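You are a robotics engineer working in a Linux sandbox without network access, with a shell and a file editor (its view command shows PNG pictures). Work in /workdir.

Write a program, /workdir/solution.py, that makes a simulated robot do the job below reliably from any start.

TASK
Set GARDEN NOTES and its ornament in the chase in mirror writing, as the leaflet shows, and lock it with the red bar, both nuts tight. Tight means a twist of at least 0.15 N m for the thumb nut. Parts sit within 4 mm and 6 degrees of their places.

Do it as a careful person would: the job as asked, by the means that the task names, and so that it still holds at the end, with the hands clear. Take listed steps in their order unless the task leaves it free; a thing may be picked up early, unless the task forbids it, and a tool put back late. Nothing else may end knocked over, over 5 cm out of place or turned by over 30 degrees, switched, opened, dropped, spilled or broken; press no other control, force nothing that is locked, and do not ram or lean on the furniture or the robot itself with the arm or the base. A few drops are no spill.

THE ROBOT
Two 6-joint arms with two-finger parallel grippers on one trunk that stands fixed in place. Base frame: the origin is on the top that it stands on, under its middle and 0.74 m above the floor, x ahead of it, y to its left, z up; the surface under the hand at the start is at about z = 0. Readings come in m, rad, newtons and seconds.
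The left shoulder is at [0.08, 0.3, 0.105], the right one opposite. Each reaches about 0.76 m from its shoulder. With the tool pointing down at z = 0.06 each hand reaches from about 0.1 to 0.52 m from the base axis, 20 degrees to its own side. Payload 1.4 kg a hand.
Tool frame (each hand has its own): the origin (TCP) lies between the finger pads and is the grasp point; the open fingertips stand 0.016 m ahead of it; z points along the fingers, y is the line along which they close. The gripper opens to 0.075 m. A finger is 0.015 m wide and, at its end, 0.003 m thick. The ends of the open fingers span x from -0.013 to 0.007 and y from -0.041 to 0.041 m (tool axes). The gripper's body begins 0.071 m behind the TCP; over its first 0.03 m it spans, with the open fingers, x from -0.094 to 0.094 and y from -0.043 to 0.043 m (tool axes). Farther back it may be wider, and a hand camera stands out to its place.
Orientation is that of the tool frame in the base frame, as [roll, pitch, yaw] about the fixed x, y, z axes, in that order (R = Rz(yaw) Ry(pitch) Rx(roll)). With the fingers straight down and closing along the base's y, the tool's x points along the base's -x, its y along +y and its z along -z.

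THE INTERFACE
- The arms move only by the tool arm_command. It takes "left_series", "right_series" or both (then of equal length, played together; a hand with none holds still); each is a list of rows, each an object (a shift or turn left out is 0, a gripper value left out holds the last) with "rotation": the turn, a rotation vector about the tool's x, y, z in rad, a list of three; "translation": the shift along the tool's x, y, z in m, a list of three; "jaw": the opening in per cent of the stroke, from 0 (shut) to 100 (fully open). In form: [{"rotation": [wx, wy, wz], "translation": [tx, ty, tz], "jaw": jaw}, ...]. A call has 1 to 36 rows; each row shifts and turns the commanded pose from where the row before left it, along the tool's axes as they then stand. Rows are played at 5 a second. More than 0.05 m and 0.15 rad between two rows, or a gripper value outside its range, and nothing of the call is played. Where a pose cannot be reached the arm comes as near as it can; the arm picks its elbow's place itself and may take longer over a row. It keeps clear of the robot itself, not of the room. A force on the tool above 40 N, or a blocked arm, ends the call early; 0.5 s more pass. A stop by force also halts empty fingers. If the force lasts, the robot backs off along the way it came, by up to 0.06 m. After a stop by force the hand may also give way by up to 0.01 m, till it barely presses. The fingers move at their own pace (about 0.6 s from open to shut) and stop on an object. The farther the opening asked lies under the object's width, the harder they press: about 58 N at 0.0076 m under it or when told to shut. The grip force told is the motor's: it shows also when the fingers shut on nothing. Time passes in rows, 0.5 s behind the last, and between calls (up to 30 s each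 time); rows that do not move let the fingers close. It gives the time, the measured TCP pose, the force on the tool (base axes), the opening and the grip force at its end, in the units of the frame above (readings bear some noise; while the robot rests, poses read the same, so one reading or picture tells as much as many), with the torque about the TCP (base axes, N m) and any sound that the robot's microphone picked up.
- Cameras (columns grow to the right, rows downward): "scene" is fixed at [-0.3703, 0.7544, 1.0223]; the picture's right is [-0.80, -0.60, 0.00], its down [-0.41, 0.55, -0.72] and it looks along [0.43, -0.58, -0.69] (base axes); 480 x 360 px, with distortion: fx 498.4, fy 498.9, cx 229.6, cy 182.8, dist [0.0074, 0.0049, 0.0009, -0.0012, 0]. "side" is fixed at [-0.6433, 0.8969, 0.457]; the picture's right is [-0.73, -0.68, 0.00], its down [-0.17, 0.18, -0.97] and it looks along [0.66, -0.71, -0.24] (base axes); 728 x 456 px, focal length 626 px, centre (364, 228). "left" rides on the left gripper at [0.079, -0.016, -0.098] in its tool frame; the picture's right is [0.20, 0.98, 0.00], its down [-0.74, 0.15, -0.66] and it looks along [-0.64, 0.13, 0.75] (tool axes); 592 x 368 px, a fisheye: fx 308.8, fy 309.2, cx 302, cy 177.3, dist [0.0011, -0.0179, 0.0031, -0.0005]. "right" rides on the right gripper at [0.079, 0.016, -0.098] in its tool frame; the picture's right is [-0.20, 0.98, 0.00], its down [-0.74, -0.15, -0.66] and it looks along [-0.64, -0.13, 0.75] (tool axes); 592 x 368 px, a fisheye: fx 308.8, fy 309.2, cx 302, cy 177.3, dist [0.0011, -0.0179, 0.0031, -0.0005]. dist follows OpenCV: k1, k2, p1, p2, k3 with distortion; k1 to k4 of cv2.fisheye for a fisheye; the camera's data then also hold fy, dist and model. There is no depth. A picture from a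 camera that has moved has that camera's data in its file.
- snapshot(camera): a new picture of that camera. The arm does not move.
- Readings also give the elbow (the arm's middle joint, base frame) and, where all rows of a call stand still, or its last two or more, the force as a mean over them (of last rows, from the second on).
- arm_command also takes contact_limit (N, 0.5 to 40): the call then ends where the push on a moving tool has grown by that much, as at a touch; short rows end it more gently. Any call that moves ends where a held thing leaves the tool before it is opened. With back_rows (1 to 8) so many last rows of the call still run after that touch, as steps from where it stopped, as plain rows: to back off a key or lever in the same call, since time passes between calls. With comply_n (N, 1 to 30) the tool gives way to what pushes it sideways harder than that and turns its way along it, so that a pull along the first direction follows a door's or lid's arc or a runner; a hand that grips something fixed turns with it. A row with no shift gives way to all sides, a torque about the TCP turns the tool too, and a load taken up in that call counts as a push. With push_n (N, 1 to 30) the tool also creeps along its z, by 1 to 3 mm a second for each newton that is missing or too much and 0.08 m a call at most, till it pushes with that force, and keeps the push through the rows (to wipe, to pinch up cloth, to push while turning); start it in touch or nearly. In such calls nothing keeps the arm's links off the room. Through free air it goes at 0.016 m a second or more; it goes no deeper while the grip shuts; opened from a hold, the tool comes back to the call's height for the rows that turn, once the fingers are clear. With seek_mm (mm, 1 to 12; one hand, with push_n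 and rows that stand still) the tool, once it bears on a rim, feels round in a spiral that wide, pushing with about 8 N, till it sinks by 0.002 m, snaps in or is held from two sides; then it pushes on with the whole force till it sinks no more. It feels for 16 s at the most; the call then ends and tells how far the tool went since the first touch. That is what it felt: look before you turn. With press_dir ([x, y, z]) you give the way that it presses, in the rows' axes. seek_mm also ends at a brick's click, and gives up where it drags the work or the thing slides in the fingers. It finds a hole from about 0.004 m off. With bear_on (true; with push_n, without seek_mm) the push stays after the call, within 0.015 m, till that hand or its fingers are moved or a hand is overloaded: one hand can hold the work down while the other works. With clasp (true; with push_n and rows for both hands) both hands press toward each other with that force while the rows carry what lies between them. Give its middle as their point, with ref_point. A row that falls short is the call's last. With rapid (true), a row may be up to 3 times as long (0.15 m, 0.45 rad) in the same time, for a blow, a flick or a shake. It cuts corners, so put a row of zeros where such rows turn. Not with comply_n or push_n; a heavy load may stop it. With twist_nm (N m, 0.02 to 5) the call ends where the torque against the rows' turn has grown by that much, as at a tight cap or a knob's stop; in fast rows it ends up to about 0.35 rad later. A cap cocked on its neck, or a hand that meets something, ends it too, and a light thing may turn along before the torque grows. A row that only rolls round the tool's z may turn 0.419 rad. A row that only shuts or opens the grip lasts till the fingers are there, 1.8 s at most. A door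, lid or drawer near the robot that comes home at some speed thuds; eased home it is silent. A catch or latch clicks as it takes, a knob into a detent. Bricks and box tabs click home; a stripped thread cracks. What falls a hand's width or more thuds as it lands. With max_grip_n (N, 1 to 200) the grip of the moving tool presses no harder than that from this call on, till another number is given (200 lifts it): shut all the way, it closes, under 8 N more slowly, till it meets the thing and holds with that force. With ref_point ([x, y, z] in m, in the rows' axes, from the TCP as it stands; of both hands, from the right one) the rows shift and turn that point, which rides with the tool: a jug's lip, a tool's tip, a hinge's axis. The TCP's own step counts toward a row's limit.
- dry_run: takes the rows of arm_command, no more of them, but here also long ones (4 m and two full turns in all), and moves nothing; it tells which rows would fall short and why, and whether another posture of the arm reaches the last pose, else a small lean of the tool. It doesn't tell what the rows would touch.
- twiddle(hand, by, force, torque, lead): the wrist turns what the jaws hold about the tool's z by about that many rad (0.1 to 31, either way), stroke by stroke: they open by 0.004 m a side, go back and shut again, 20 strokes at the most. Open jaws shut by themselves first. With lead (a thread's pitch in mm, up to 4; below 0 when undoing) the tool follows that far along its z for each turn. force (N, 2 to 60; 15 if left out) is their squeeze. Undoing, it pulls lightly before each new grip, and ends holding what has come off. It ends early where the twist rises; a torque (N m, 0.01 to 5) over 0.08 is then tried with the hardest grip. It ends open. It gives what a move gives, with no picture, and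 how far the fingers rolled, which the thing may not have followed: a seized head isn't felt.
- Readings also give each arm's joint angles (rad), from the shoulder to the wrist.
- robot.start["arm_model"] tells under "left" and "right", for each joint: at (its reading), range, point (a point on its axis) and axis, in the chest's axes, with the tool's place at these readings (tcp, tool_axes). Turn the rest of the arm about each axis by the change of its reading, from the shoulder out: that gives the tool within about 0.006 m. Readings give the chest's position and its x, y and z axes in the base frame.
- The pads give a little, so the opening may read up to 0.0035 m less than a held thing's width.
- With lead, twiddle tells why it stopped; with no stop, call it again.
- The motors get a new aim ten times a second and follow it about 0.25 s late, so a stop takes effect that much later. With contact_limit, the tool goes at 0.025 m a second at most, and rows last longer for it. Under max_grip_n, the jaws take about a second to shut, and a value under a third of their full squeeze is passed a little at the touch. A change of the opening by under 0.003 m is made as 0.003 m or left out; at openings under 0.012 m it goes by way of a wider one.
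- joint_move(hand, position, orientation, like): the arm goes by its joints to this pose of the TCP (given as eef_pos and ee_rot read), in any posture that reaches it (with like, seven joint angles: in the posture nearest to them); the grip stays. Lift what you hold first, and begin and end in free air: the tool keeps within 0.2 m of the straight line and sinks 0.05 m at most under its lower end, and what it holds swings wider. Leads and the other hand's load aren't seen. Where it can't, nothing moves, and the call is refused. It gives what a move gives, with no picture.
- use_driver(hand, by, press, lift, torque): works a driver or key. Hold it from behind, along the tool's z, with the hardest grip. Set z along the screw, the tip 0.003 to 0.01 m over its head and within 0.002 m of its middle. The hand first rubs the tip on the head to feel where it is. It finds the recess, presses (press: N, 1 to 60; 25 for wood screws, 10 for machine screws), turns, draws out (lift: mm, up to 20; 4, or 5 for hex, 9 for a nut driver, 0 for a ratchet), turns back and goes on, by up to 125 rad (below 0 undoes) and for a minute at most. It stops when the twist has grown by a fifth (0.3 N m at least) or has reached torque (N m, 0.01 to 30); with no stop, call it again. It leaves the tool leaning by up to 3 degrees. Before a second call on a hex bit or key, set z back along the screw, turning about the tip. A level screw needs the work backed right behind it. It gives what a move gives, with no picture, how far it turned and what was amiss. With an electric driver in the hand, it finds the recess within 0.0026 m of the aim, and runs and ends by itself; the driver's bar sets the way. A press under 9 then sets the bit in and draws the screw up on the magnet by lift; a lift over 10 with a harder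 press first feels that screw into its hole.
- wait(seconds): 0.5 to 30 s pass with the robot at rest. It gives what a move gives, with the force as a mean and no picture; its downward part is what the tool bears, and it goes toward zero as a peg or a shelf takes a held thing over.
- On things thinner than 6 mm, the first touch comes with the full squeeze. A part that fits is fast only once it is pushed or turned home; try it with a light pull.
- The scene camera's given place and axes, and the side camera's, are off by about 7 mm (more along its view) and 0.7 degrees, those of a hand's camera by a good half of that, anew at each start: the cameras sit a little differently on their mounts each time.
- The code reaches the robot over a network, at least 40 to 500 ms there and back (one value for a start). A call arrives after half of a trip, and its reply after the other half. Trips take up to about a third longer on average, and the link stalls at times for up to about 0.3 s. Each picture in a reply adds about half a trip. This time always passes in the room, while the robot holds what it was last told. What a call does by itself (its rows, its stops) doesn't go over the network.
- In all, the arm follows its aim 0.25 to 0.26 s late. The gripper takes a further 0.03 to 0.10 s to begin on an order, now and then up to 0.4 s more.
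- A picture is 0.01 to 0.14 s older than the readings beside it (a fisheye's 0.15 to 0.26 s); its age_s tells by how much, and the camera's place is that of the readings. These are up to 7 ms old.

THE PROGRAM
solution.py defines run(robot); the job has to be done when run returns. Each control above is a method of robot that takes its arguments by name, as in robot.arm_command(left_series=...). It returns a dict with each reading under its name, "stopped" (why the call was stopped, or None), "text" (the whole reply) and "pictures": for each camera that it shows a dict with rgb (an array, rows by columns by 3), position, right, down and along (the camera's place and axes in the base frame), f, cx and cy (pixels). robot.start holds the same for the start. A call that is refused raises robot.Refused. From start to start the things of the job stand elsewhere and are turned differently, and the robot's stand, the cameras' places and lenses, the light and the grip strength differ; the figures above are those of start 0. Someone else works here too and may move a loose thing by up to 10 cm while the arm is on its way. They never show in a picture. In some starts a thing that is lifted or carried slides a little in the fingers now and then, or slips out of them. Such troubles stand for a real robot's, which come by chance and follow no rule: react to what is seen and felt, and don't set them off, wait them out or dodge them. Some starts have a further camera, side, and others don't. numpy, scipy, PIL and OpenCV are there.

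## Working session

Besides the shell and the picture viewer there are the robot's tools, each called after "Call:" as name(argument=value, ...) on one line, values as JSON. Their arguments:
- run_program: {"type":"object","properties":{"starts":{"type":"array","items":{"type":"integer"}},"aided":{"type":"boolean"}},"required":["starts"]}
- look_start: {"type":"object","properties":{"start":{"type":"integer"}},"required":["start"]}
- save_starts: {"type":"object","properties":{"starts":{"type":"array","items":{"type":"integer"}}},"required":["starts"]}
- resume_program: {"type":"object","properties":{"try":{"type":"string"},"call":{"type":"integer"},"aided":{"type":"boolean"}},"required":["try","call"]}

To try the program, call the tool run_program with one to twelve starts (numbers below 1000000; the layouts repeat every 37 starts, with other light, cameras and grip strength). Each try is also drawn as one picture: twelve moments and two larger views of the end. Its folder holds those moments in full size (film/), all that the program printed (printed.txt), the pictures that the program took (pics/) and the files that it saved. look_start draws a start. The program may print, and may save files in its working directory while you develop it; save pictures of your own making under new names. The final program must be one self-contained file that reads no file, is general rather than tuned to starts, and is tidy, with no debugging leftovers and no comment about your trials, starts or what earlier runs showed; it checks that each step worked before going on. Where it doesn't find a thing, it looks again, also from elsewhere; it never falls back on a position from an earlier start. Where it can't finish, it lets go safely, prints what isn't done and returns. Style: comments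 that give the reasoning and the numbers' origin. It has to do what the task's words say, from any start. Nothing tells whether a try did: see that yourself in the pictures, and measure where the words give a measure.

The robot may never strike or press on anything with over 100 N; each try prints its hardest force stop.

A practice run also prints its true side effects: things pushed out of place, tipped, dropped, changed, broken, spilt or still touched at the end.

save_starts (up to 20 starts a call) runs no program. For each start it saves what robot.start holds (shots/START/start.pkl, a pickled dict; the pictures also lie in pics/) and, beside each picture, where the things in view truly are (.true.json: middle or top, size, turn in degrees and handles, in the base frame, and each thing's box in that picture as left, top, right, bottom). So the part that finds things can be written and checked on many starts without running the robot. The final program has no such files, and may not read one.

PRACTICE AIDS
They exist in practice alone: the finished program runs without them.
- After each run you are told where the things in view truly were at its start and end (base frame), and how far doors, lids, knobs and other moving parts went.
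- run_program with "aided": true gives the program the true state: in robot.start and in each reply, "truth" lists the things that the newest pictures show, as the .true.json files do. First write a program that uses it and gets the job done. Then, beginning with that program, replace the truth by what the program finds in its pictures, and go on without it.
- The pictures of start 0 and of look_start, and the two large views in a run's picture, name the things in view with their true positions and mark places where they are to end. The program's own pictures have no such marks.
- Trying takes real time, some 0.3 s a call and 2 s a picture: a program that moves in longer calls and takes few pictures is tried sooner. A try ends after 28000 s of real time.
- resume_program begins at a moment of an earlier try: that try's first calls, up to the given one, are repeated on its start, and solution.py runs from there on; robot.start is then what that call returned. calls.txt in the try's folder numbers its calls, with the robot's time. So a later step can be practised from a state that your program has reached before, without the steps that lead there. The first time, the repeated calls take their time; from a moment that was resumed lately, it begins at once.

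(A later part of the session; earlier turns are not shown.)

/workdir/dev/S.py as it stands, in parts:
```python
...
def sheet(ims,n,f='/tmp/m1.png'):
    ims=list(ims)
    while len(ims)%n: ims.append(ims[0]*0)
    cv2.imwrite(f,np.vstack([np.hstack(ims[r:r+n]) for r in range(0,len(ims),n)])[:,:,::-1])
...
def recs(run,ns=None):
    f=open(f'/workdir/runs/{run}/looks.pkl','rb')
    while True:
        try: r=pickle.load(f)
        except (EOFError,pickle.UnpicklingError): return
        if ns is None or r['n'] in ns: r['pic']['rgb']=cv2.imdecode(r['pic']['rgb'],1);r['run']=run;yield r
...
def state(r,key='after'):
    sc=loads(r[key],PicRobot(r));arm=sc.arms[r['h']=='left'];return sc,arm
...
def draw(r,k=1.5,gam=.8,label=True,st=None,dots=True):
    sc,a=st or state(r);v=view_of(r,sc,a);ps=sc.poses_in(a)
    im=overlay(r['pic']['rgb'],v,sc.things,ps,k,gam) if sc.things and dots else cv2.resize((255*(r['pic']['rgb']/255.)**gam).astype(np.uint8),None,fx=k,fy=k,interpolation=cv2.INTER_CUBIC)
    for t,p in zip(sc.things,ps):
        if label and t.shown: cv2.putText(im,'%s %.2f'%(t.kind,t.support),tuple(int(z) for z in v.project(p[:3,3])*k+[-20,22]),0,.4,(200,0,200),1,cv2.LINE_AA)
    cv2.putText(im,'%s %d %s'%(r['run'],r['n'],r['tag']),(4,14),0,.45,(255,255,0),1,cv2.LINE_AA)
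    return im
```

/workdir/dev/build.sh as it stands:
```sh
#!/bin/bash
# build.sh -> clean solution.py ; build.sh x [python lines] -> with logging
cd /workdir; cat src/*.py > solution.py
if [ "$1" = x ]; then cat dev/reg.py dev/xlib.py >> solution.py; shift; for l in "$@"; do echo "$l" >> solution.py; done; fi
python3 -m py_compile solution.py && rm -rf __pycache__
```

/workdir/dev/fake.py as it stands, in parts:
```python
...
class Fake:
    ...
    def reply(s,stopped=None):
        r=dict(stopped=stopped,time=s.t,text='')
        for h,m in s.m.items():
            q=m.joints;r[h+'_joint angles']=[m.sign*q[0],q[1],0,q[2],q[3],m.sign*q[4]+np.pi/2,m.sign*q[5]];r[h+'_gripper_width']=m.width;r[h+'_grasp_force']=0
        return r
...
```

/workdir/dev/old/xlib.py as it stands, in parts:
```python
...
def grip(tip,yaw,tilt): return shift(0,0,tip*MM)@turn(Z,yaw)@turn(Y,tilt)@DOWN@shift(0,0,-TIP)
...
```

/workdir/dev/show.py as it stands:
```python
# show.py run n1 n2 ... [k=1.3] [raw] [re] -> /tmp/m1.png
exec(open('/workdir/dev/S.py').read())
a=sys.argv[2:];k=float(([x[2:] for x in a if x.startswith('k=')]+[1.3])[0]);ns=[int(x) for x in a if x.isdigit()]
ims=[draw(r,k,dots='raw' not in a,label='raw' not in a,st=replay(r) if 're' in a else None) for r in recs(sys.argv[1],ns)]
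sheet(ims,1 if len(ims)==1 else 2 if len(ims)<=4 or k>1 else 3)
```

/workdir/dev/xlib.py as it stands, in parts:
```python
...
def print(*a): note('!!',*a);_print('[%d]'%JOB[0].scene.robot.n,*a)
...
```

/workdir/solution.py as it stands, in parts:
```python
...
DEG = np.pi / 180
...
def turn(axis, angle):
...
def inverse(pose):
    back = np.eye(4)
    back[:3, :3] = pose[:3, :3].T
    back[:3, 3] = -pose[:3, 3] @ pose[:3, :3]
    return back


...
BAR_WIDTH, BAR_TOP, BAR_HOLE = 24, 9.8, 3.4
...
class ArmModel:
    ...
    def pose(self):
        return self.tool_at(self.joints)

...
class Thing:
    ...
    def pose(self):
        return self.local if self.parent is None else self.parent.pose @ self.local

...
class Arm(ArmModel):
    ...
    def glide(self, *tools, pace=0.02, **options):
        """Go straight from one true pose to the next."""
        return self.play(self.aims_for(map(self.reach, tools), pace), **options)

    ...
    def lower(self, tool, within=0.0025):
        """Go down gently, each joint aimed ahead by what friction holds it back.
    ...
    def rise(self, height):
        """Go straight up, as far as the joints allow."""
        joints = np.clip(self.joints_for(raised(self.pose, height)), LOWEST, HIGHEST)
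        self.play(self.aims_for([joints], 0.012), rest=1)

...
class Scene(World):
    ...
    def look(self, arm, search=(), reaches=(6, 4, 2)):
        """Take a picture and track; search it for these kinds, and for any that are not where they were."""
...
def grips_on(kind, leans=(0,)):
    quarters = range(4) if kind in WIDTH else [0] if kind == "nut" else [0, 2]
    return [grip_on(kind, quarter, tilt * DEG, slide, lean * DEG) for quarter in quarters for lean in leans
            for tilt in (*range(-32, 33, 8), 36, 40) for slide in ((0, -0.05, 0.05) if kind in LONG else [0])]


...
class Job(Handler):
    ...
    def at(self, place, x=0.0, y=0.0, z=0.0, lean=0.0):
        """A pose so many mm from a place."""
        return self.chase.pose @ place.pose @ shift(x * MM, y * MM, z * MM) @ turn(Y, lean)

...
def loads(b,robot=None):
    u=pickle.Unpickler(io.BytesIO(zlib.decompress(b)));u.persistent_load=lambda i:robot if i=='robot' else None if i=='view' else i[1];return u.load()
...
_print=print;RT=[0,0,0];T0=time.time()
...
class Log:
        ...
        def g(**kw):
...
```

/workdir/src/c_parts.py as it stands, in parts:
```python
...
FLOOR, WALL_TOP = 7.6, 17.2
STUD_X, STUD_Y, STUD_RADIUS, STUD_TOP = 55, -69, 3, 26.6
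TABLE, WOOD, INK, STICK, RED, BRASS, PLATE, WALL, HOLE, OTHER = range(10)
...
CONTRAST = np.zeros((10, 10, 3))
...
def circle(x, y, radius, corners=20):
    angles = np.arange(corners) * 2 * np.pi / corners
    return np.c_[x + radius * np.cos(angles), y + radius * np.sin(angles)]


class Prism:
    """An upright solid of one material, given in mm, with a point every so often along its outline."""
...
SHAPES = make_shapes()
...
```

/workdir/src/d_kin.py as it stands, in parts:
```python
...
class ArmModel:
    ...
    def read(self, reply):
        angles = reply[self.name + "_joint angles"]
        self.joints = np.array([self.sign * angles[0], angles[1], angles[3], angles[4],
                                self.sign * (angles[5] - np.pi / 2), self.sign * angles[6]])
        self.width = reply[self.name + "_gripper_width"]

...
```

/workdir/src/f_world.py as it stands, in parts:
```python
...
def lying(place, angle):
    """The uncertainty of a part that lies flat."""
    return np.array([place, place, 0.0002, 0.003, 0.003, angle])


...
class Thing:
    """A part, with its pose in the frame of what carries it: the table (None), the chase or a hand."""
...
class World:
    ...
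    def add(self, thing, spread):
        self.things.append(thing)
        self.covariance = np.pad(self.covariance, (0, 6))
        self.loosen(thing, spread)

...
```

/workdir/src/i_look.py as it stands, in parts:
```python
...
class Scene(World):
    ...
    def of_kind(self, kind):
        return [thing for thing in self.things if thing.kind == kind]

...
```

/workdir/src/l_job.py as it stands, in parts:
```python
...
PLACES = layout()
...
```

View /tmp/m1.png

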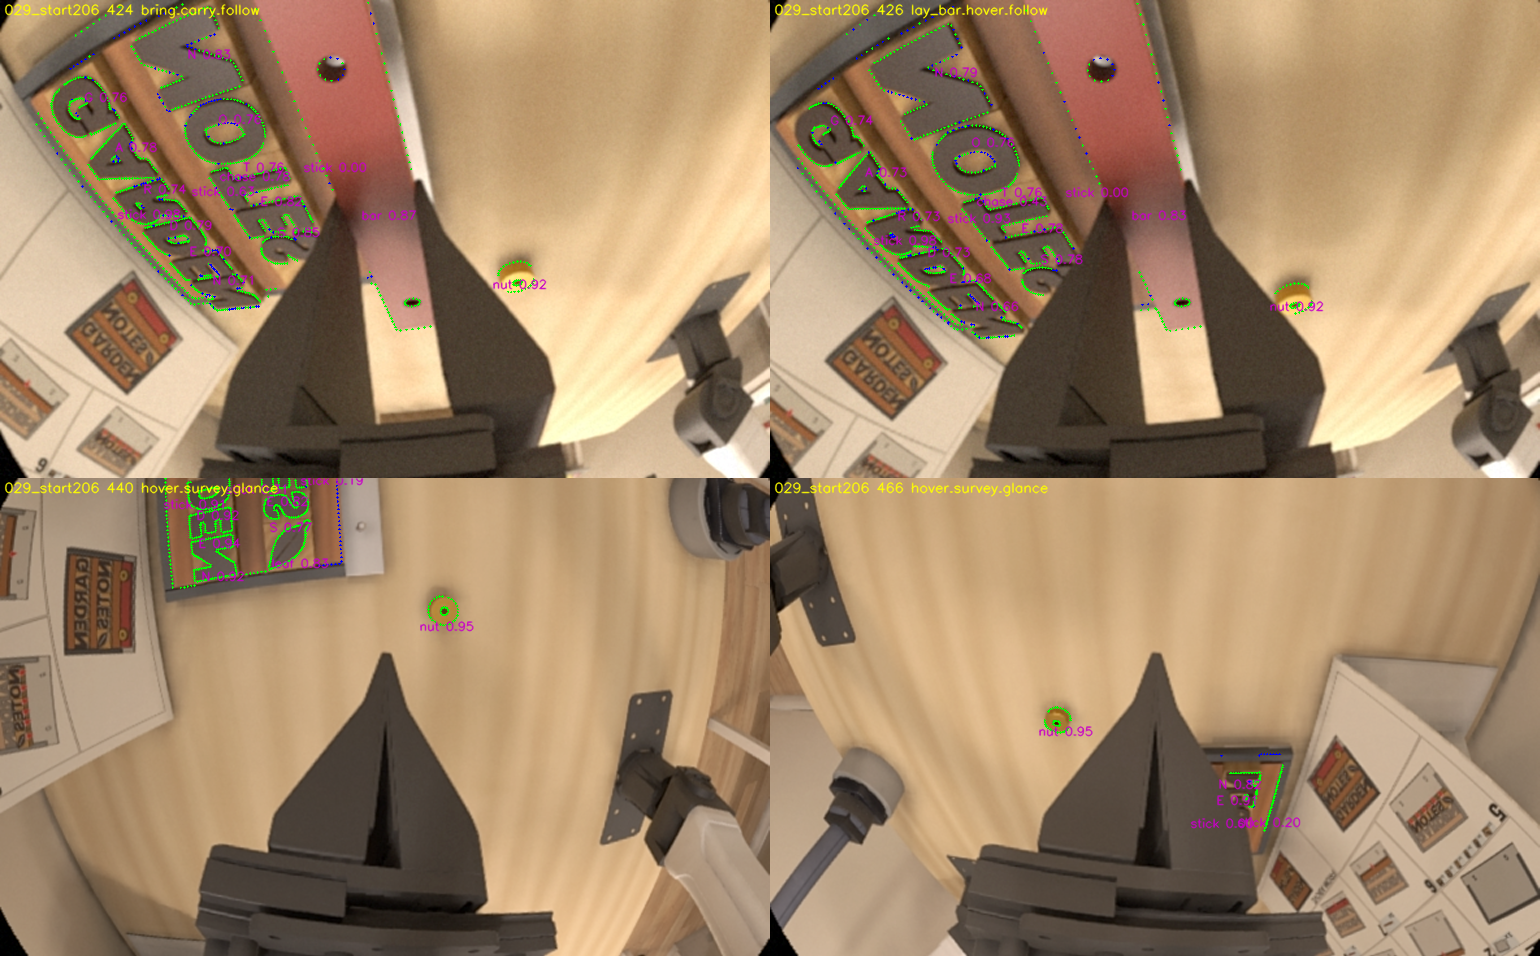

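```bash
cd /workdir; awk '/===== 15/{f=1} f' runs/029_start212/log.txt | cut -c1-170 | grep -v "survey.glance.travel\|glance.travel.park\|review.glance.travel\|reset_aim\|LOOK.*survey.glance" | sed 's/lag \[[^]]*\]//' | head -75
```

```text
===== 15 bar call 419 t 939 real 1592 moves 1312 pics 169 n 78 cpu 81
TAKE bar left 0 8  cost 2.7 [158.5  -6.5] 
420 947 l take.take.travel    F [ 2 -2  0] M-0.02 w36.0 
421 949 l take.take.shake    F [ 0 -1  0] M-0.01 w36.0 
422 LOOK l take.take.confirm 19    
423 952 l take.take.lower    F [-1  1  2] M0.01 w36.0 
424 955 l take.settle.shake    F [-1  1 -2] M0.01 w36.0 
425 957 l take.settle.shake    F [0 1 0] M0.01 w36.0 
426 959 l fetch.take.take    F [-1  0 -1] M0.03 w23.1 
427 960 l take.take.rise    F [ 0  0 -3] M0.00 w23.1 
428 966 l bring.carry.travel  H[ 0.4 -2.1 38.1 -0.6 -0.5  0.7]  F [ 0 -1 -1] M0.02 w23.1 
429 LOOK l bring.carry.follow 19 chase:72/0.94 bar*:84/0.89 held[ 0.4  0.   0.4 -0.  -0.2 -0. ]  
430 969 l hover.settle.shake  H[ 2.1  0.8 23.2  0.  -0.7  0.1]  F [-2  3 -1] M0.01 w23.1 
431 972 l hover.settle.shake  H[ 1.8  0.5 23.2  0.1 -0.6  0.2]  F [ 0  1 -1] M-0.03 w23.1 
432 LOOK l lay_bar.hover.follow 19 chase:91/0.95 bar*:83/0.89 held[ 0.3 -0.   0.5 -0.2 -0.2 -0. ]  
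433 975 l hover.settle.shake  H[ 0.8  0.1 22.3  0.1 -0.2  0.1]  F [ 0 -1  0] M0.00 w23.1 
434 978 l hover.settle.shake  H[-1.4 -0.  20.  -0.2  0.1  0.3]  F [ 1 -2  0] M-0.02 w23.1 
435 981 l hover.settle.shake  H[ 3.3  0.2 23.3  0.2 -0.3 -0.1]  F [ 0  0 -2] M-0.01 w23.1 
436 984 l hover.settle.shake  H[-0.1 -0.4 21.8 -0.1 -0.  -0. ]  F [-1  0 -1] M-0.03 w23.1 
437 986 l set_bar.lay_bar.shake  H[ 0.7  0.7 16.6  0.  -0.  -0. ]  F [-1  2 -1] M0.01 w23.1 
438 989 l set_bar.lay_bar.shake  H[ 0.1 -0.2 15.8 -0.1  0.  -0. ]  F [ 1 -2  0] M-0.05 w23.1 
439 990 l set_bar.lay_bar.lower  H[-0.1 -0.3 11.4 -0.1 -0.  -0. ]  F [ 1 -2  0] M-0.03 w23.1 
440 992 l set_bar.lay_bar.release  T[ 3.3 -0.6 31.3]  F [-1  2  0] M-0.02 w30.4 
441 993 l lay_bar.release.rise  T[ 3.1 -0.1 63.3]  F [ 0  0 -1] M-0.03 w30.4 
442 LOOK l set_bar.lay_bar.release 18 chase:105/0.89 stick:55/0.42  LOST bar 
!! bar: the bar is not seen on its studs
443 995 l work.free_hand.rise  T[ 1.8  0.4 65.3]  F [ 0  0 -1] M-0.01 w30.4 
===== 15 bar call 443 t 995 real 1684 moves 1393 pics 177 n 82 cpu 85
TAKE bar right 0 8 L cost 12.6 [298.8  -7.8] spot[220.   0.]
513 1232 l take.travel.park    F [1 0 2] M-0.02 w0.0 
515 1238 r take.take.travel  T[-0.1 -8.4 65.4]  F [-2 -2  0] M-0.02 w36.0 
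516 1240 r take.take.shake  T[-0.5 -6.7 63.3]  F [1 2 1] M0.04 w36.0 
517 LOOK r take.take.confirm 19 chase:81/0.82 bar:106/0.36   
!! bar: the bar does not lie as it seemed to
===== 15 bar call 517 t 1240 real 2046 moves 1646 pics 227 n 109 cpu 141
534 1295 l work.set_bar.travel  T[ 1.7 -1.4 56.8]  F [0 0 0] M-0.03 w0.0 
535 1298 l work.set_bar.lower  T[-0.3 -1.1 35.7]  F [-2  4 -1] M-0.01 w0.0 STOP stopped in row 8 (left hand): the force on the tool changed b
537 1300 l work.set_bar.lower  T[-0.9 -1.1 35.6]  F [-1 -1  4] M-0.01 w0.0 STOP stopped in row 4 (left hand): the force on the tool changed b
!! bar: something is in the way, 10 mm too high
539 1302 l work.free_hand  T[-1.2 -1.4 35.7]  F [0 1 0] M0.00 w7.9 
540 1304 l work.free_hand.rise  T[-1.3 -1.4 65.3]  F [-2  2 -1] M-0.02 w7.9 
===== 15 bar call 540 t 1304 real 2130 moves 1702 pics 236 n 116 cpu 158
541 1308 l work.set_bar.travel  T[-0.9 -0.9 57.7]  F [1 0 1] M-0.04 w0.0 
542 1310 l work.set_bar.lower  T[-0.9  0.1 36.6]  F [-2  2 -1] M0.00 w0.0 STOP stopped in row 8 (left hand): the force on the tool changed by
544 1313 l work.set_bar.lower  T[-1.7 -0.5 35.1]  F [-2  3  1] M0.00 w0.0 STOP stopped in row 4 (left hand): the force on the tool changed by
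!! bar: something is in the way, 10 mm too high
546 1316 l work.free_hand  T[-1.5 -0.2 35.8]  F [ 0 -1  1] M-0.02 w7.9 
547 1317 l work.free_hand.rise  T[-1.1 -0.3 66.6]  F [-1  1 -1] M-0.01 w7.9 
===== 15 bar call 547 t 1317 real 2147 moves 1717 pics 236 n 116 cpu 160
548 1321 l work.set_bar.travel  T[-1.1  0.6 59.1]  F [-1 -1  1] M0.01 w0.0 
549 1324 l work.set_bar.lower  T[-1.  -0.3 35.6]  F [-1  2 -1] M0.00 w0.0 STOP stopped in row 8 (left hand): the force on the tool changed by
551 1326 l work.set_bar.lower  T[-1.1  0.  35.7]  F [-2  2  2] M-0.01 w0.0 STOP stopped in row 4 (left hand): the force on the tool changed b
!! bar: something is in the way, 10 mm too high
553 1328 l work.free_hand  T[-1.5 -0.3 35.8]  F [ 0  1 -1] M-0.02 w7.9 
554 1330 l work.free_hand.rise  T[-0.6 -0.5 66. ]  F [-1  2 -1] M0.00 w7.9 
===== 15 bar call 554 t 1330 real 2170 moves 1738 pics 236 n 116 cpu 162
555 1334 l work.set_bar.travel  T[-0.5  0.7 59.1]  F [0 0 1] M0.01 w0.0 
556 1336 l work.set_bar.lower  T[-0.4  0.9 36. ]  F [-2  2  0] M0.01 w0.0 STOP stopped in row 8 (left hand): the force on the tool changed by
558 1339 l work.set_bar.lower  T[-0.7  1.3 35. ]  F [ 1 -4  6] M0.02 w0.0 STOP stopped in row 4 (left hand): the force on the tool changed by
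!! bar: something is in the way, 10 mm too high
560 1341 l work.free_hand  T[-0.6  1.3 35.4]  F [ 0 -1  1] M0.00 w7.9 
561 1343 l work.free_hand.rise  T[-0.4  1.1 65. ]  F [ 0  1 -1] M0.00 w7.9 
===== 15 bar call 561 t 1343 real 2193 moves 1759 pics 236 n 116 cpu 165
562 1347 l work.set_bar.travel  T[-0.1  0.1 58.9]  F [0 1 1] M-0.01 w0.0 
563 1350 l work.set_bar.lower  T[-1.6 -0.8 35.1]  F [-1  2  0] M-0.01 w0.0 STOP stopped in row 8 (left hand): the force on the tool changed b
565 1352 l work.set_bar.lower  T[-2.2 -0.7 34.9]  F [-1 -2  3] M0.06 w0.0 STOP stopped in row 3 (left hand): the force on the tool changed by
!! bar: something is in the way, 10 mm too high
567 1354 l work.free_hand  T[-2.1 -0.3 35.6]  F [ 2 -4  5] M-0.03 w7.9 
568 1356 l work.free_hand.rise  T[-2.7 -1.1 64.9]  F [-1  0 -1] M-0.01 w7.9 
===== 15 bar call 568 t 1356 real 2215 moves 1778 pics 236 n 116 cpu 167
569 1360 l work.set_bar.travel  T[-0.9 -0.1 58.9]  F [-1  1  0] M-0.02 w0.0 
570 1362 l work.set_bar.lower  T[-0.8  1.  35.9]  F [-1  3 -1] M-0.02 w0.0 STOP stopped in row 8 (left hand): the force on the tool changed b
572 1365 l work.set_bar.lower  T[-1.5  0.7 35.4]  F [ 0 -2  4] M-0.01 w0.0 STOP stopped in row 3 (left hand): the force on the tool changed b
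!! bar: something is in the way, 10 mm too high
574 1367 l work.free_hand  T[-1.5  0.1 35.6]  F [1 0 0] M-0.01 w7.9 
```

```bash
cd /workdir; python3 dev/show.py 029_start212 432 442 517 445 k=1.3 raw; cp /tmp/m1.png /tmp/m2.png; python3 dev/show.py 029_start209 439 k=1.3; cp /tmp/m1.png /tmp/m3.png;  awk '/===== 15/{f=1} f' runs/029_start205/log.txt | cut -c1-170 | grep -v "survey.glance.travel\|glance.travel.park\|review.glance.travel\|reset_aim" | sed 's/lag \[[^]]*\]//' | sed -n '10,62p'
```

```text
532 1190 r take.take.lower    F [ 0 -2  2] M0.04 w36.0 STOP stopped in row 9 (right hand): the force on the tool changed by as much as was as
534 1193 r take.settle.shake    F [0 0 1] M0.00 w36.0 
535 1196 r take.settle.shake    F [2 2 4] M0.05 w36.0 
536 1198 r take.settle.shake    F [2 2 0] M0.00 w36.0 
537 1200 r fetch.take.take    F [ 0 -1  0] M0.02 w22.9 
538 1201 r take.take.rise    F [ 0  0 -3] M0.02 w22.9 
539 1205 r bring.carry.travel  H[ 1.5  0.9 37.5 -0.3 -0.9 -0.6]  F [ 1  1 -1] M-0.02 w22.9 
540 LOOK r bring.carry.follow 19 chase:71/0.91 bar*:82/0.95 held[-0.5 -0.3 -1.   0.  -0.1 -0.3]  
541 1208 r hover.settle.shake  H[ 1.4  0.4 22.7 -0.1 -0.5 -0.1]  F [-1 -1  0] M0.01 w22.9 
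542 LOOK r lay_bar.hover.follow 19 chase:65/0.80 bar*:82/0.94 held[-0.5 -0.3 -1.   0.1 -0.1 -0.3]  
543 1211 r hover.settle.shake  H[ 1.5  0.3 21.4 -0.1 -0.4 -0.1]  F [ 2  0 -1] M-0.01 w22.9 
544 1214 r hover.settle.shake  H[ 0.9  0.7 21.9  0.1 -0.2  0. ]  F [-3  0  0] M0.03 w22.9 
545 1216 r hover.settle.shake  H[ 1.5 -0.2 21.9 -0.2 -0.2 -0.2]  F [-1  0 -1] M-0.03 w22.9 
546 1219 r hover.settle.shake  H[ 0.5  1.6 22.3  0.2  0.   0. ]  F [-1 -1 -1] M-0.01 w22.9 
547 1221 r hover.settle.shake  H[-0.7 -1.3 21.2 -0.2 -0.1  0.2]  F [ 2 -1  0] M0.02 w22.9 
548 1224 r hover.settle.shake  H[-1.1 -0.9 20.5 -0.1  0.   0.2]  F [ 2  1 -1] M0.01 w22.9 
549 1226 r set_bar.lay_bar.shake  H[-0.7  0.3 16.1  0.1  0.   0.1]  F [ 0  1 -1] M0.02 w22.9 
550 1229 r set_bar.lay_bar.shake  H[ 0.   0.2 15.   0.2  0.1  0. ]  F [-1  0 -2] M-0.02 w22.9 
551 1230 r set_bar.lay_bar.lower  H[-0.5 -0.2 12.  -0.1 -0.   0.1]  F [-1  1  0] M0.03 w22.9 
552 1231 r set_bar.lay_bar.release  T[ 6.1 -0.3 30.8]  F [2 0 2] M-0.02 w30.1 
553 1232 r lay_bar.release.rise  T[ 5.   2.  65.1]  F [ 0  0 -2] M-0.03 w30.1 
554 LOOK r set_bar.lay_bar.release 19 chase:76/0.94 bar:84/0.54   
555 1235 r work.set_bar.travel  T[-8.1  1.3 56.5]  F [-2 -2 -1] M-0.02 w0.0 
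556 1238 r work.set_bar.lower  T[-4.8 -0.3 31.8]  F [-2 -2  0] M0.01 w0.0 STOP stopped in row 9 (right hand): the force on the tool changed b
558 1240 r work.set_bar.lower  T[-4.  -0.2 31.4]  F [-1  1  2] M0.07 w0.0 STOP stopped in row 3 (right hand): the force on the tool changed b
!! bar: something is in the way, 5 mm too high
560 1242 r work.free_hand  T[-4.3 -0.1 31.5]  F [-1  0  0] M0.05 w8.1 
561 1244 r work.free_hand.rise  T[-5.4  0.8 66.1]  F [ 0  0 -1] M-0.03 w8.1 
===== 15 bar call 561 t 1244 real 2057 moves 1708 pics 199 n 101 cpu 121
562 1247 r work.set_bar.travel  T[-5.   0.5 60. ]  F [ 0 -1  0] M-0.01 w0.0 
563 1250 r work.set_bar.lower  T[-3.9 -0.5 32. ]  F [-1 -1  0] M0.03 w0.0 STOP stopped in row 8 (right hand): the force on the tool changed b
565 1252 r work.set_bar.lower  T[-3.8 -0.7 31. ]  F [ 0 -1  2] M0.02 w0.0 STOP stopped in row 3 (right hand): the force on the tool changed b
!! bar: something is in the way, 5 mm too high
567 1254 r work.free_hand  T[-3.6 -0.3 31.6]  F [0 0 1] M-0.02 w8.1 
568 1256 r work.free_hand.rise  T[-4.4  0.4 66.3]  F [ 0  0 -2] M-0.02 w8.1 
===== 15 bar call 568 t 1256 real 2074 moves 1723 pics 199 n 101 cpu 124
569 1259 r work.set_bar.travel  T[-4.2 -0.1 60. ]  F [1 0 1] M-0.02 w0.0 
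570 1262 r work.set_bar.lower  T[-3.4 -1.1 31. ]  F [-2 -2  0] M0.01 w0.0 STOP stopped in row 8 (right hand): the force on the tool changed b
572 1264 r work.set_bar.lower  T[-2.6 -0.2 31.6]  F [-1  1  2] M0.04 w0.0 STOP stopped in row 3 (right hand): the force on the tool changed b
!! bar: something is in the way, 6 mm too high
574 1266 r work.free_hand  T[-2.9 -0.1 31.8]  F [0 0 0] M0.03 w8.1 
575 1268 r work.free_hand.rise  T[-3.   0.7 65. ]  F [0 0 0] M-0.02 w8.1 
===== 15 bar call 575 t 1268 real 2094 moves 1740 pics 199 n 101 cpu 126
576 1271 r work.set_bar.travel  T[-4.   0.9 60.6]  F [-1 -1  1] M0.01 w0.0 
577 1274 r work.set_bar.lower  T[-2.5 -0.5 26.6]  F [0 0 4] M-0.03 w0.0 
578 1275 r work.set_bar.rise  T[-2.2 -1.2 58.8]  F [ 1  0 -2] M0.01 w0.0 
579 LOOK r work.set_bar 19 nut:40/0.56 chase:75/0.93 bar:72/0.36   
581 LOOK r check.review.glance 19 chase:104/0.93   wall-545
DONE 15 bar [ 0.9  1.1  0.  -0.  -0.1 -0. ] 147/0.66
===== 16 nut call 581 t 1279 real 2112 moves 1751 pics 201 n 103 cpu 130
TAKE nut right 0 0  cost 3.0 [230.   1.] 
582 1291 r take.take.travel    F [1 0 0] M0.02 w34.1 
583 1293 r take.take.shake    F [ 0 -1 -1] M-0.02 w34.1 
```

View /tmp/m2.png

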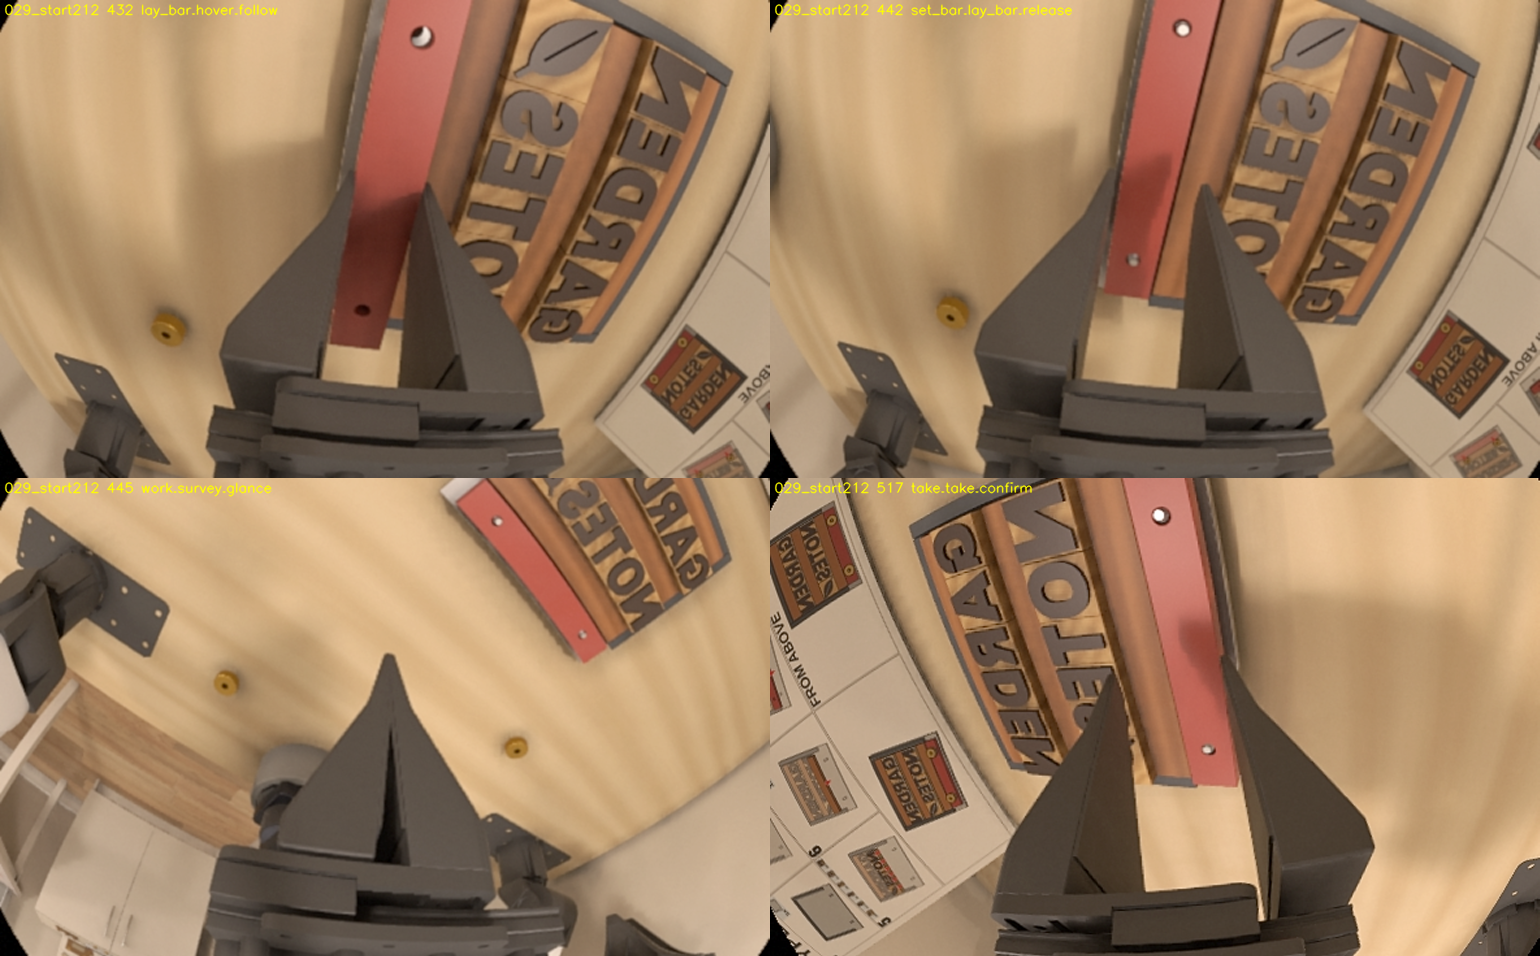

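```bash
cd /workdir; for d in runs/02[459]_start*; do awk -v d=${d#runs/} '/lay_bar.lower/{match($0,/H\[[^]]*\]/);h=substr($0,RSTART,RLENGTH); match($0,/F \[[^]]*\]/);f=substr($0,RSTART,RLENGTH);a=$3} /LOOK.*lay_bar.release/{s=""; if(match($0,/bar:[0-9\/.]*/)) s=substr($0,RSTART,RLENGTH); if($0~/LOST bar/) s="LOST"; o=d" "a" "h" "f" "s} /set_bar.lower/{match($0,/T\[[^]]*\]/); if(n++<2) o=o" press"substr($0,RSTART,RLENGTH)} END{if(o) print o}' $d/log.txt; done | tr -s ' '; awk '/===== 15/{f=1} /===== 16/{f=0} f' runs/029_start209/log.txt | grep "LOOK\|DONE" | tail -n +4| cut -c1-120
```

```text
024_start149 r H[ 0.4 0.1 11.2 0.1 0.2 -0.1] F [0 0 0] bar:94/0.47
024_start151 l H[ 0.6 -0.8 10.9 0.1 -0.2 -0.2] F [0 0 1] bar:102/0.48
024_start152 l H[ 0.3 -0.1 11. -0.1 0. 0. ] F [0 0 0] 
024_start154 r H[-0.1 0.5 11.6 0.3 0. 0. ] F [-1 -1 0] bar:103/0.51 pressT[-0.1 -1.3 24.9]
024_start155 r H[ 0.5 -0.2 11.1 -0.1 -0.1 -0.1] F [0 1 0] bar:88/0.55
024_start158 r H[ 0.2 -0.4 10.9 0.3 0.1 0.1] F [-1 0 0] bar:105/0.52
024_start164 r H[ 0.5 -0.7 9.6 0.1 -0.4 -0.1] F [-1 0 -1] bar:109/0.49
024_start166 r H[ 1.1 0.5 11.4 0.1 -0.1 0.2] F [ 2 1 -1] 
024_start170 r H[-0.1 -1.3 9.8 -0.3 -0. 0.2] F [2 0 2] bar:106/0.54
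024_start183 r H[-0.9 -0.1 10.4 0.1 0.1 0.1] F [0 0 0] 
025_start185 r H[-0. 0.3 11.6 0.1 0.1 0.1] F [ 0 0 -1] bar:106/0.38
025_start187 r H[ 0.5 -0.9 11.1 -0. -0. -0. ] F [0 0 0] bar:82/0.37
025_start190 r H[ 0.4 -0.3 10.9 -0.2 -0.1 -0.1] F [0 0 0] bar:105/0.42
025_start193 l H[-0.2 2.4 12.3 0.3 -0. 0.2] F [ 1 0 -1] 
025_start194 r H[ 1. -0.5 11.5 0. 0.1 0.1] F [ 0 0 -1] bar:104/0.50
025_start196 r H[ 0.1 0. 11.4 -0. 0.1 -0. ] F [ 0 0 -1] bar:104/0.43
025_start197 r H[-0. -0.1 11.7 0.1 0. 0. ] F [3 1 0] 
025_start198 r H[ 0.9 -1.1 10.1 0.2 -0. -0. ] F [1 3 3] bar:129/0.45
025_start199 r H[ 0.4 -1.4 9.7 -0. 0. 0.2] F [-1 2 1] bar:122/0.60
025_start200 r H[ 0.5 -0.3 11. 0.1 -0.1 -0.1] F [-1 0 -1] bar:109/0.46
025_start202 r H[ 0.3 -0.1 10.9 -0. 0.2 -0.2] F [ 0 1 -1] bar:106/0.40
029_start205 r H[-0.5 -0.2 12. -0.1 -0. 0.1] F [-1 1 0] bar:84/0.54 pressT[-4.8 -0.3 31.8] pressT[-4.6 -0.1 31.9]
029_start208 r H[ 0.2 -0. 11.5 -0.2 0.3 0.1] F [0 0 0] 
029_start209 r H[-0.4 -1. 10.3 -0.1 0.1 0.1] F [-2 -1 -1] LOST pressT[-4.1 -0.6 26.5]
029_start210 r H[ 0.5 -0. 9.2 0.3 -0.1 -0. ] F [-2 0 2] bar:132/0.34
029_start211 r H[-0.2 -0.2 9.9 -0.4 -0.1 -0. ] F [0 0 0] 
029_start212 l H[-0.1 -0.3 11.4 -0.1 -0. -0. ] F [ 1 -2 0] LOST pressT[-0.3 -1.1 35.7] pressT[-0.7 -1. 36.1]
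029_start213 r H[-0.3 -0.3 10.9 0.2 -0.1 0.4] F [0 0 1] bar:124/0.36
029_start214 r H[ 0.6 0.5 12. -0.1 0. -0. ] F [1 2 0] bar:100/0.43
029_start215 r H[-0.3 -0.2 11.6 0. -0.1 0.2] F [ 1 -1 0] bar:107/0.55
029_start216 r H[ 0.5 -0.8 10. -0. -0.1 0. ] F [ 0 1 -1] bar:135/0.51
029_start217 r H[ 0.4 -0.9 10.4 -0. -0. -0. ] F [0 0 0] bar:108/0.42
439 LOOK r set_bar.lay_bar.release 18 chase:88/0.94  LOST bar 
442 LOOK r work.survey.glance 18 chase:57/0.87 stick:67/0.19   wall-494
444 LOOK r work.survey.glance 18 chase:103/0.67   wall-493
446 LOOK r work.survey.glance 18 chase:141/0.94 stick:66/0.11   wall-494
450 LOOK l work.survey.glance 18 chase:60/0.86   wall-494
454 LOOK r work.survey.glance 18 chase:135/0.71   wall-494
456 LOOK r work.survey.glance 19 chase:106/0.93 bar+:146/0.82   wall-494
458 LOOK r work.survey.glance 19 chase:113/0.72 bar+:148/0.84  LOST bar wall-493
460 LOOK r work.survey.glance 19 chase:18/0.83   wall-492
462 LOOK r work.survey.glance 19 chase:104/0.93   wall-493
466 LOOK r work.set_bar 19 chase:77/0.94 bar:83/0.51   
DONE 15 bar [-0.7 -0.2 -0.   0.   0.  -0.1] 83/0.51
```

```bash
cd /workdir; a=""; for s in 209 210 213 214 217 216; do n=$(grep "LOOK.*lay_bar.release" runs/029_start$s/log.txt | head -1 | cut -d' ' -f1); a="$a $s:$n"; done; echo $a; cat > /tmp/t3.py <<'EOF'
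exec(open('/workdir/dev/S.py').read())
ims=[]
for x in sys.argv[1:]:
    s,n=x.split(':')
    for r in recs('029_start'+s,[int(n)]):
        sc,a=state(r)
        if not sc.of_kind('bar'): sc.add(Thing('bar',PLACES[15].pose,sc.of_kind('chase')[0]),lying(.001,.01))
        im=draw(r,2,label=False,st=(sc,a));ims.append(im[:520,350:850])
sheet(ims,3)
EOF
python3 /tmp/t3.py $a
```

```text
209:439 210:493 213:452 214:496 217:557 216:433
```

View /tmp/m1.png

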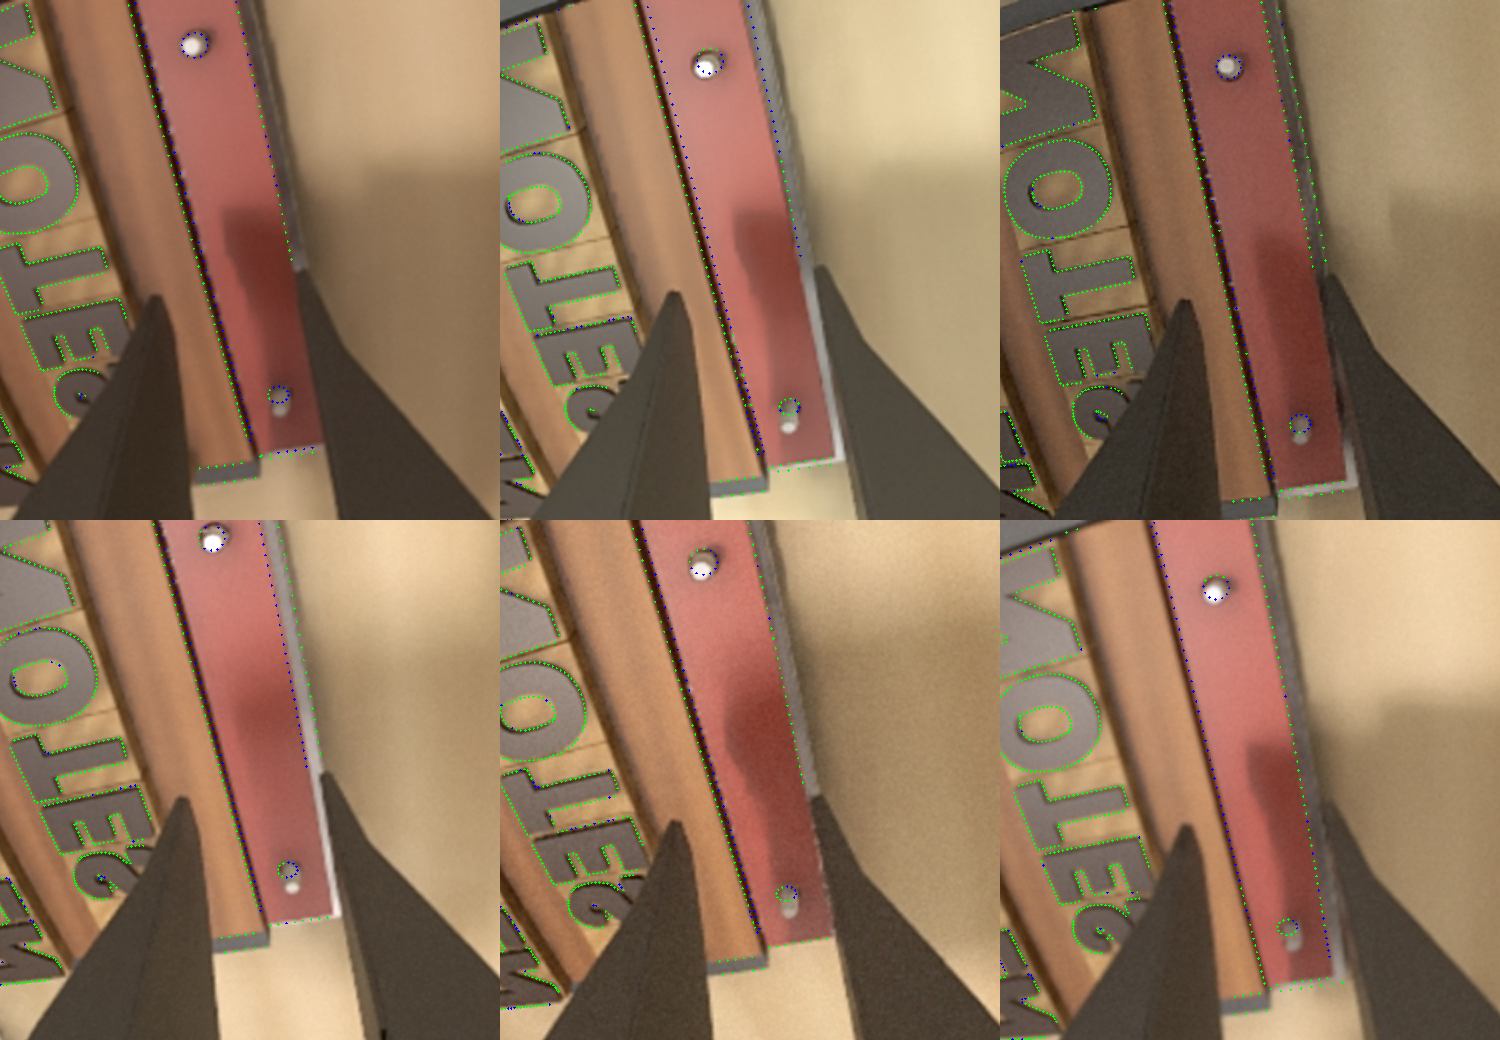

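```bash
cd /workdir; ls runs/029_start212/ck15*; cat > /tmp/x1.py <<'EOF'
def run(robot):
    R=Log(robot);job,R.n=loads(open('/workdir/runs/029_start212/ck15_1.pkl','rb').read(),R);JOB[0]=job
    place=PLACE[0]=PLACES[15];arm=job.scene.arms[1];grip=[g for g in grips_on('bar') if g[2:]==(0,8*DEG,0,0)][0]
    flip=min((np.eye(4),turn(Z,np.pi)),key=lambda f:np.abs(job.at(place)@f@grip.pose-arm.pose)[:3,:3].sum())
    touch=lambda x,y,z:job.at(place,x,y,z+BAR_TOP-3)@flip@grip.pose
    def felt(): return (inverse(job.at(place,0,0,BAR_TOP-3))@arm.pose@inverse(flip@grip.pose))[:3,3]*1e3
    arm.glide(touch(0,0,25),jaw=0,rest=3)
    try: arm.lower(touch(0,0,-1))
    except Trouble as t: _print(t)
    for x,y in SEQ:
        h=felt()[2];arm.glide(touch(x,y,h-2),pace=0.002,rest=2);_print(x,y,felt().round(1),np.round(arm.reply['left_contact_force'],1))
        if felt()[2]<h-1.2:
            try: arm.lower(touch(x,y,-1));_print('down',felt().round(1));break
            except Trouble as t: _print(t)
    arm.rise(.035);job.scene.look(arm)
SEQ=[(0,0),(0,3),(0,6),(0,9),(0,0),(0,-3),(0,-6),(0,-9),(0,0),(5,0),(10,0),(0,0),(-5,0),(-10,0)]
EOF
dev/build.sh x; cat /tmp/x1.py >> solution.py
```

```text
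runs/029_start212/ck15.pkl
runs/029_start212/ck15_1.pkl
runs/029_start212/ck15_2.pkl
runs/029_start212/ck15_3.pkl
runs/029_start212/ck15_4.pkl
runs/029_start212/ck15_5.pkl
runs/029_start212/ck15_6.pkl
runs/029_start212/ck15_7.pkl
runs/029_start212/ck15_8.pkl
runs/029_start212/ck15_9.pkl
```

Call:
resume_program(try="029_start212", call=443)

```text
start 212: the program ran to its end; ended at 1013 s after 12 calls; force stops 0; side effects: none; picture: runs/030_start212/film.png
truly, at the start (base frame, m): type chase middle [0.373, -0.007, 0.013], turned -95.0 degrees; spacing stick middle [0.24, 0.213, 0.007], turned -173.0 degrees; letter g block middle [0.335, -0.258, 0.012], turned 109.0 degrees; letter a block middle [0.322, -0.173, 0.012], turned -42.0 degrees; letter r block middle [0.249, -0.218, 0.012], turned -46.0 degrees; letter d block middle [0.394, 0.137, 0.012], turned 14.0 degrees; letter e block middle [0.249, 0.135, 0.012], turned -84.0 degrees; letter n block middle [0.428, -0.196, 0.012], turned 23.0 degrees; spacing stick middle [0.301, 0.309, 0.007], turned 19.0 degrees; letter n block middle [0.157, 0.062, 0.012], turned 16.0 degrees; letter o block middle [0.162, -0.292, 0.012], turned -3.0 degrees; letter t block middle [0.478, 0.186, 0.012], turned 49.0 degrees; letter e block middle [0.386, -0.301, 0.012], turned -170.0 degrees; letter s block middle [0.255, -0.325, 0.012], turned 74.0 degrees; leaf block middle [0.513, 0.297, 0.012], turned 163.0 degrees; spacing stick middle [0.459, -0.317, 0.007], turned 64.0 degrees
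truly, at the end (base frame, m): type chase middle [0.373, -0.007, 0.013], turned -95.0 degrees; spacing stick middle [0.328, -0.003, 0.014], turned 85.0 degrees; letter g block middle [0.405, -0.076, 0.019], turned -95.0 degrees; letter a block middle [0.407, -0.047, 0.019], turned -95.0 degrees; letter r block middle [0.41, -0.019, 0.019], turned -95.0 degrees; letter d block middle [0.412, 0.006, 0.019], turned -95.0 degrees; letter e block middle [0.414, 0.029, 0.019], turned -95.0 degrees; letter n block middle [0.35, -0.069, 0.019], turned 85.0 degrees; spacing stick middle [0.438, -0.012, 0.014], turned -95.0 degrees; letter n block middle [0.416, 0.055, 0.019], turned 85.0 degrees; letter o block middle [0.353, -0.038, 0.019], turned 85.0 degrees; letter t block middle [0.355, -0.012, 0.019], turned -95.0 degrees; letter e block middle [0.357, 0.009, 0.019], turned -95.0 degrees; letter s block middle [0.359, 0.03, 0.019], turned -95.0 degrees; leaf block middle [0.361, 0.058, 0.019], turned -95.0 degrees; spacing stick middle [0.383, -0.008, 0.014], turned 85.0 degrees
something is in the way, 8 mm too high
0 0 [-2.3  0.3  7.3] [-2.7  2.5  1.8]
0 3 [-1.7  2.2  7.3] [-1.   2.   0.3]
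0 6 [-1.1  5.5  6.8] [-2.1  3.   0.1]
0 9 [-0.   8.8  5.4] [-2.2  3.1 -0.3]
down [-2.3  7.1 -0.4]
```

```bash
cd /workdir; cut -c1-150 runs/030_start212/log.txt; n=$(grep LOOK runs/030_start212/log.txt | cut -d' ' -f1); python3 dev/show.py 030_start212 $n k=1.5 raw
```

```text
444 997 l   T[ 0.6 -0.3 50.2] lag [-3 -5  3 -3 -8 -4] F [ 2 -4  0] M-0.03 w0.0 
445 999 l lower  T[ 1.4 -0.  34.7] lag [  1   6  36 -45   3  -7] F [-2  3  0] M-0.01 w0.0 STOP stopped in row 6 (left hand): the force on the tool cha
446 1000 l lower.reset_aim joint_move T[ 1.5  0.  35.5] lag [1 2 0 0 2 0] F [-1  1  0] M0.03 w0.0 
447 1002 l lower  T[ 0.4 -0.8 33.8] lag [  5   9  25 -39  12  -7] F [ 0 -1  4] M0.01 w0.0 STOP stopped in row 3 (left hand): the force on the tool cha
448 1003 l lower.reset_aim joint_move T[ 0.4 -0.8 33.8] lag [0 0 0 0 0 0] F [0 0 3] M0.00 w0.0 
449 1004 l   T[ 0.   0.3 33.9] lag [-2  3  4 -7  2 -5] F [-3  2  2] M-0.02 w0.0 
450 1006 l   T[ 0.7  2.2 33.9] lag [ 1  4  2 -5  1  1] F [-1  2  0] M-0.01 w0.0 
451 1007 l   T[ 1.2  5.4 33.4] lag [ 1  3  2 -2  0  6] F [-2  3  0] M-0.01 w0.0 
452 1009 l   T[ 2.2  8.7 32.1] lag [ 1  0  4  1 -1 10] F [-2  3  0] M0.04 w0.0 
453 1010 l lower  T[ 0.1  7.2 26.2] lag [  2   2   6 -16   2  15] F [0 0 0] M0.04 w0.0 
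454 1012 l rise  T[ 0.8  6.5 60.1] lag [ 2 -2  1  5 -4  0] F [-1  1 -1] M0.01 w0.0 
455 LOOK l  18 chase:110/0.95   
```

View /tmp/m1.png

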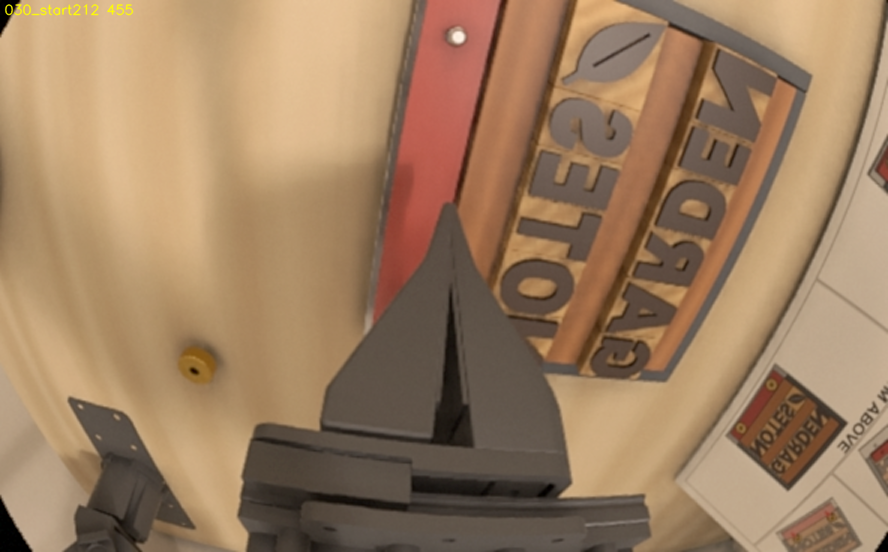

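```bash
cd /workdir; cat > /tmp/t4.py <<'EOF'
exec(open('/workdir/dev/S.py').read())
R=[]
for run in sorted(glob.glob('/workdir/runs/029_start*')):
    run=os.path.basename(run)
    if run[-3:] in('206','212','205'): continue
    n0=None
    for r in recs(run):
        if 'lay_bar.release' in r['tag']: n0=r['n'];R.append(r)
        elif n0 and ('review' in r['tag'] or 'hover' in r['tag'] and len(R)%2) and r['n']<n0+30: R.append(r)
def test(name):
    out=[]
    for r in R:
        sc,a=state(r,'before');b=sc.of_kind('bar')
        if not b: continue
        sc.look(a,(),r['args'][1].get('reaches',(6,4,2)));b=b[0];out.append('%s%d/%.2f'%('R'*('release' in r['tag']),b.shown,b.support)+'(%.1f)'%((b.local[1,3]*1e3+69)))
    print(name,' '.join(out),flush=True)
test('base')
SHAPES['chase'][1:1]=[Prism([circle(x,STUD_Y,STUD_RADIUS,12)],FLOOR,STUD_TOP,OTHER,3) for x in(-STUD_X,STUD_X)]
test('studs')
CONTRAST[RED,STICK]=0
test('studs+nostick')
EOF
python3 /tmp/t4.py; grep -n "STUD_RADIUS\|OTHER" src/*.py | cut -c1-140
```

```text
base R102/0.64(-0.4) 58/0.64(0.3) R105/0.30(-0.5) R132/0.34(-1.2) 144/0.55(0.5) 73/0.82(0.2) R107/0.79(0.3) 39/0.96(0.1) R124/0.36(-0.1) 145/0.54(0.1) R100/0.43(0.6) 145/0.72(0.6) R107/0.55(0.1) 119/0.76(-0.2) R135/0.51(0.3) 74/0.74(0.2) R108/0.42(-0.3) 145/0.63(-0.0)
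studs R91/0.68(-0.4) 58/0.65(0.3) R88/0.56(1.3) R120/0.37(-1.2) 120/0.52(0.7) 58/0.93(0.1) R92/0.89(0.3) 39/0.96(0.1) R105/0.46(-0.1) 121/0.51(0.5) R87/0.46(0.6) 121/0.72(0.8) R94/0.63(-0.0) 110/0.80(-0.2) R122/0.52(0.3) 60/0.88(0.2) R95/0.41(-0.3) 121/0.63(0.2)
studs+nostick R91/0.69(-0.4) 31/0.79(0.1) R39/0.21(-0.5) R94/0.40(-1.2) 70/0.74(-0.6) 58/0.93(0.1) R72/0.88(0.2) 39/0.96(0.1) R50/0.21(-0.1) 73/0.72(-0.8) R73/0.38(0.6) 69/0.97(-0.0) R94/0.63(-0.0) 69/0.90(-0.2) R88/0.67(-0.1) 60/0.88(0.2) R86/0.40(-0.3) 70/0.96(-0.6)
src/c_parts.py:9:STUD_X, STUD_Y, STUD_RADIUS, STUD_TOP = 55, -69, 3, 26.6
src/c_parts.py:11:TABLE, WOOD, INK, STICK, RED, BRASS, PLATE, WALL, HOLE, OTHER = range(10)
```

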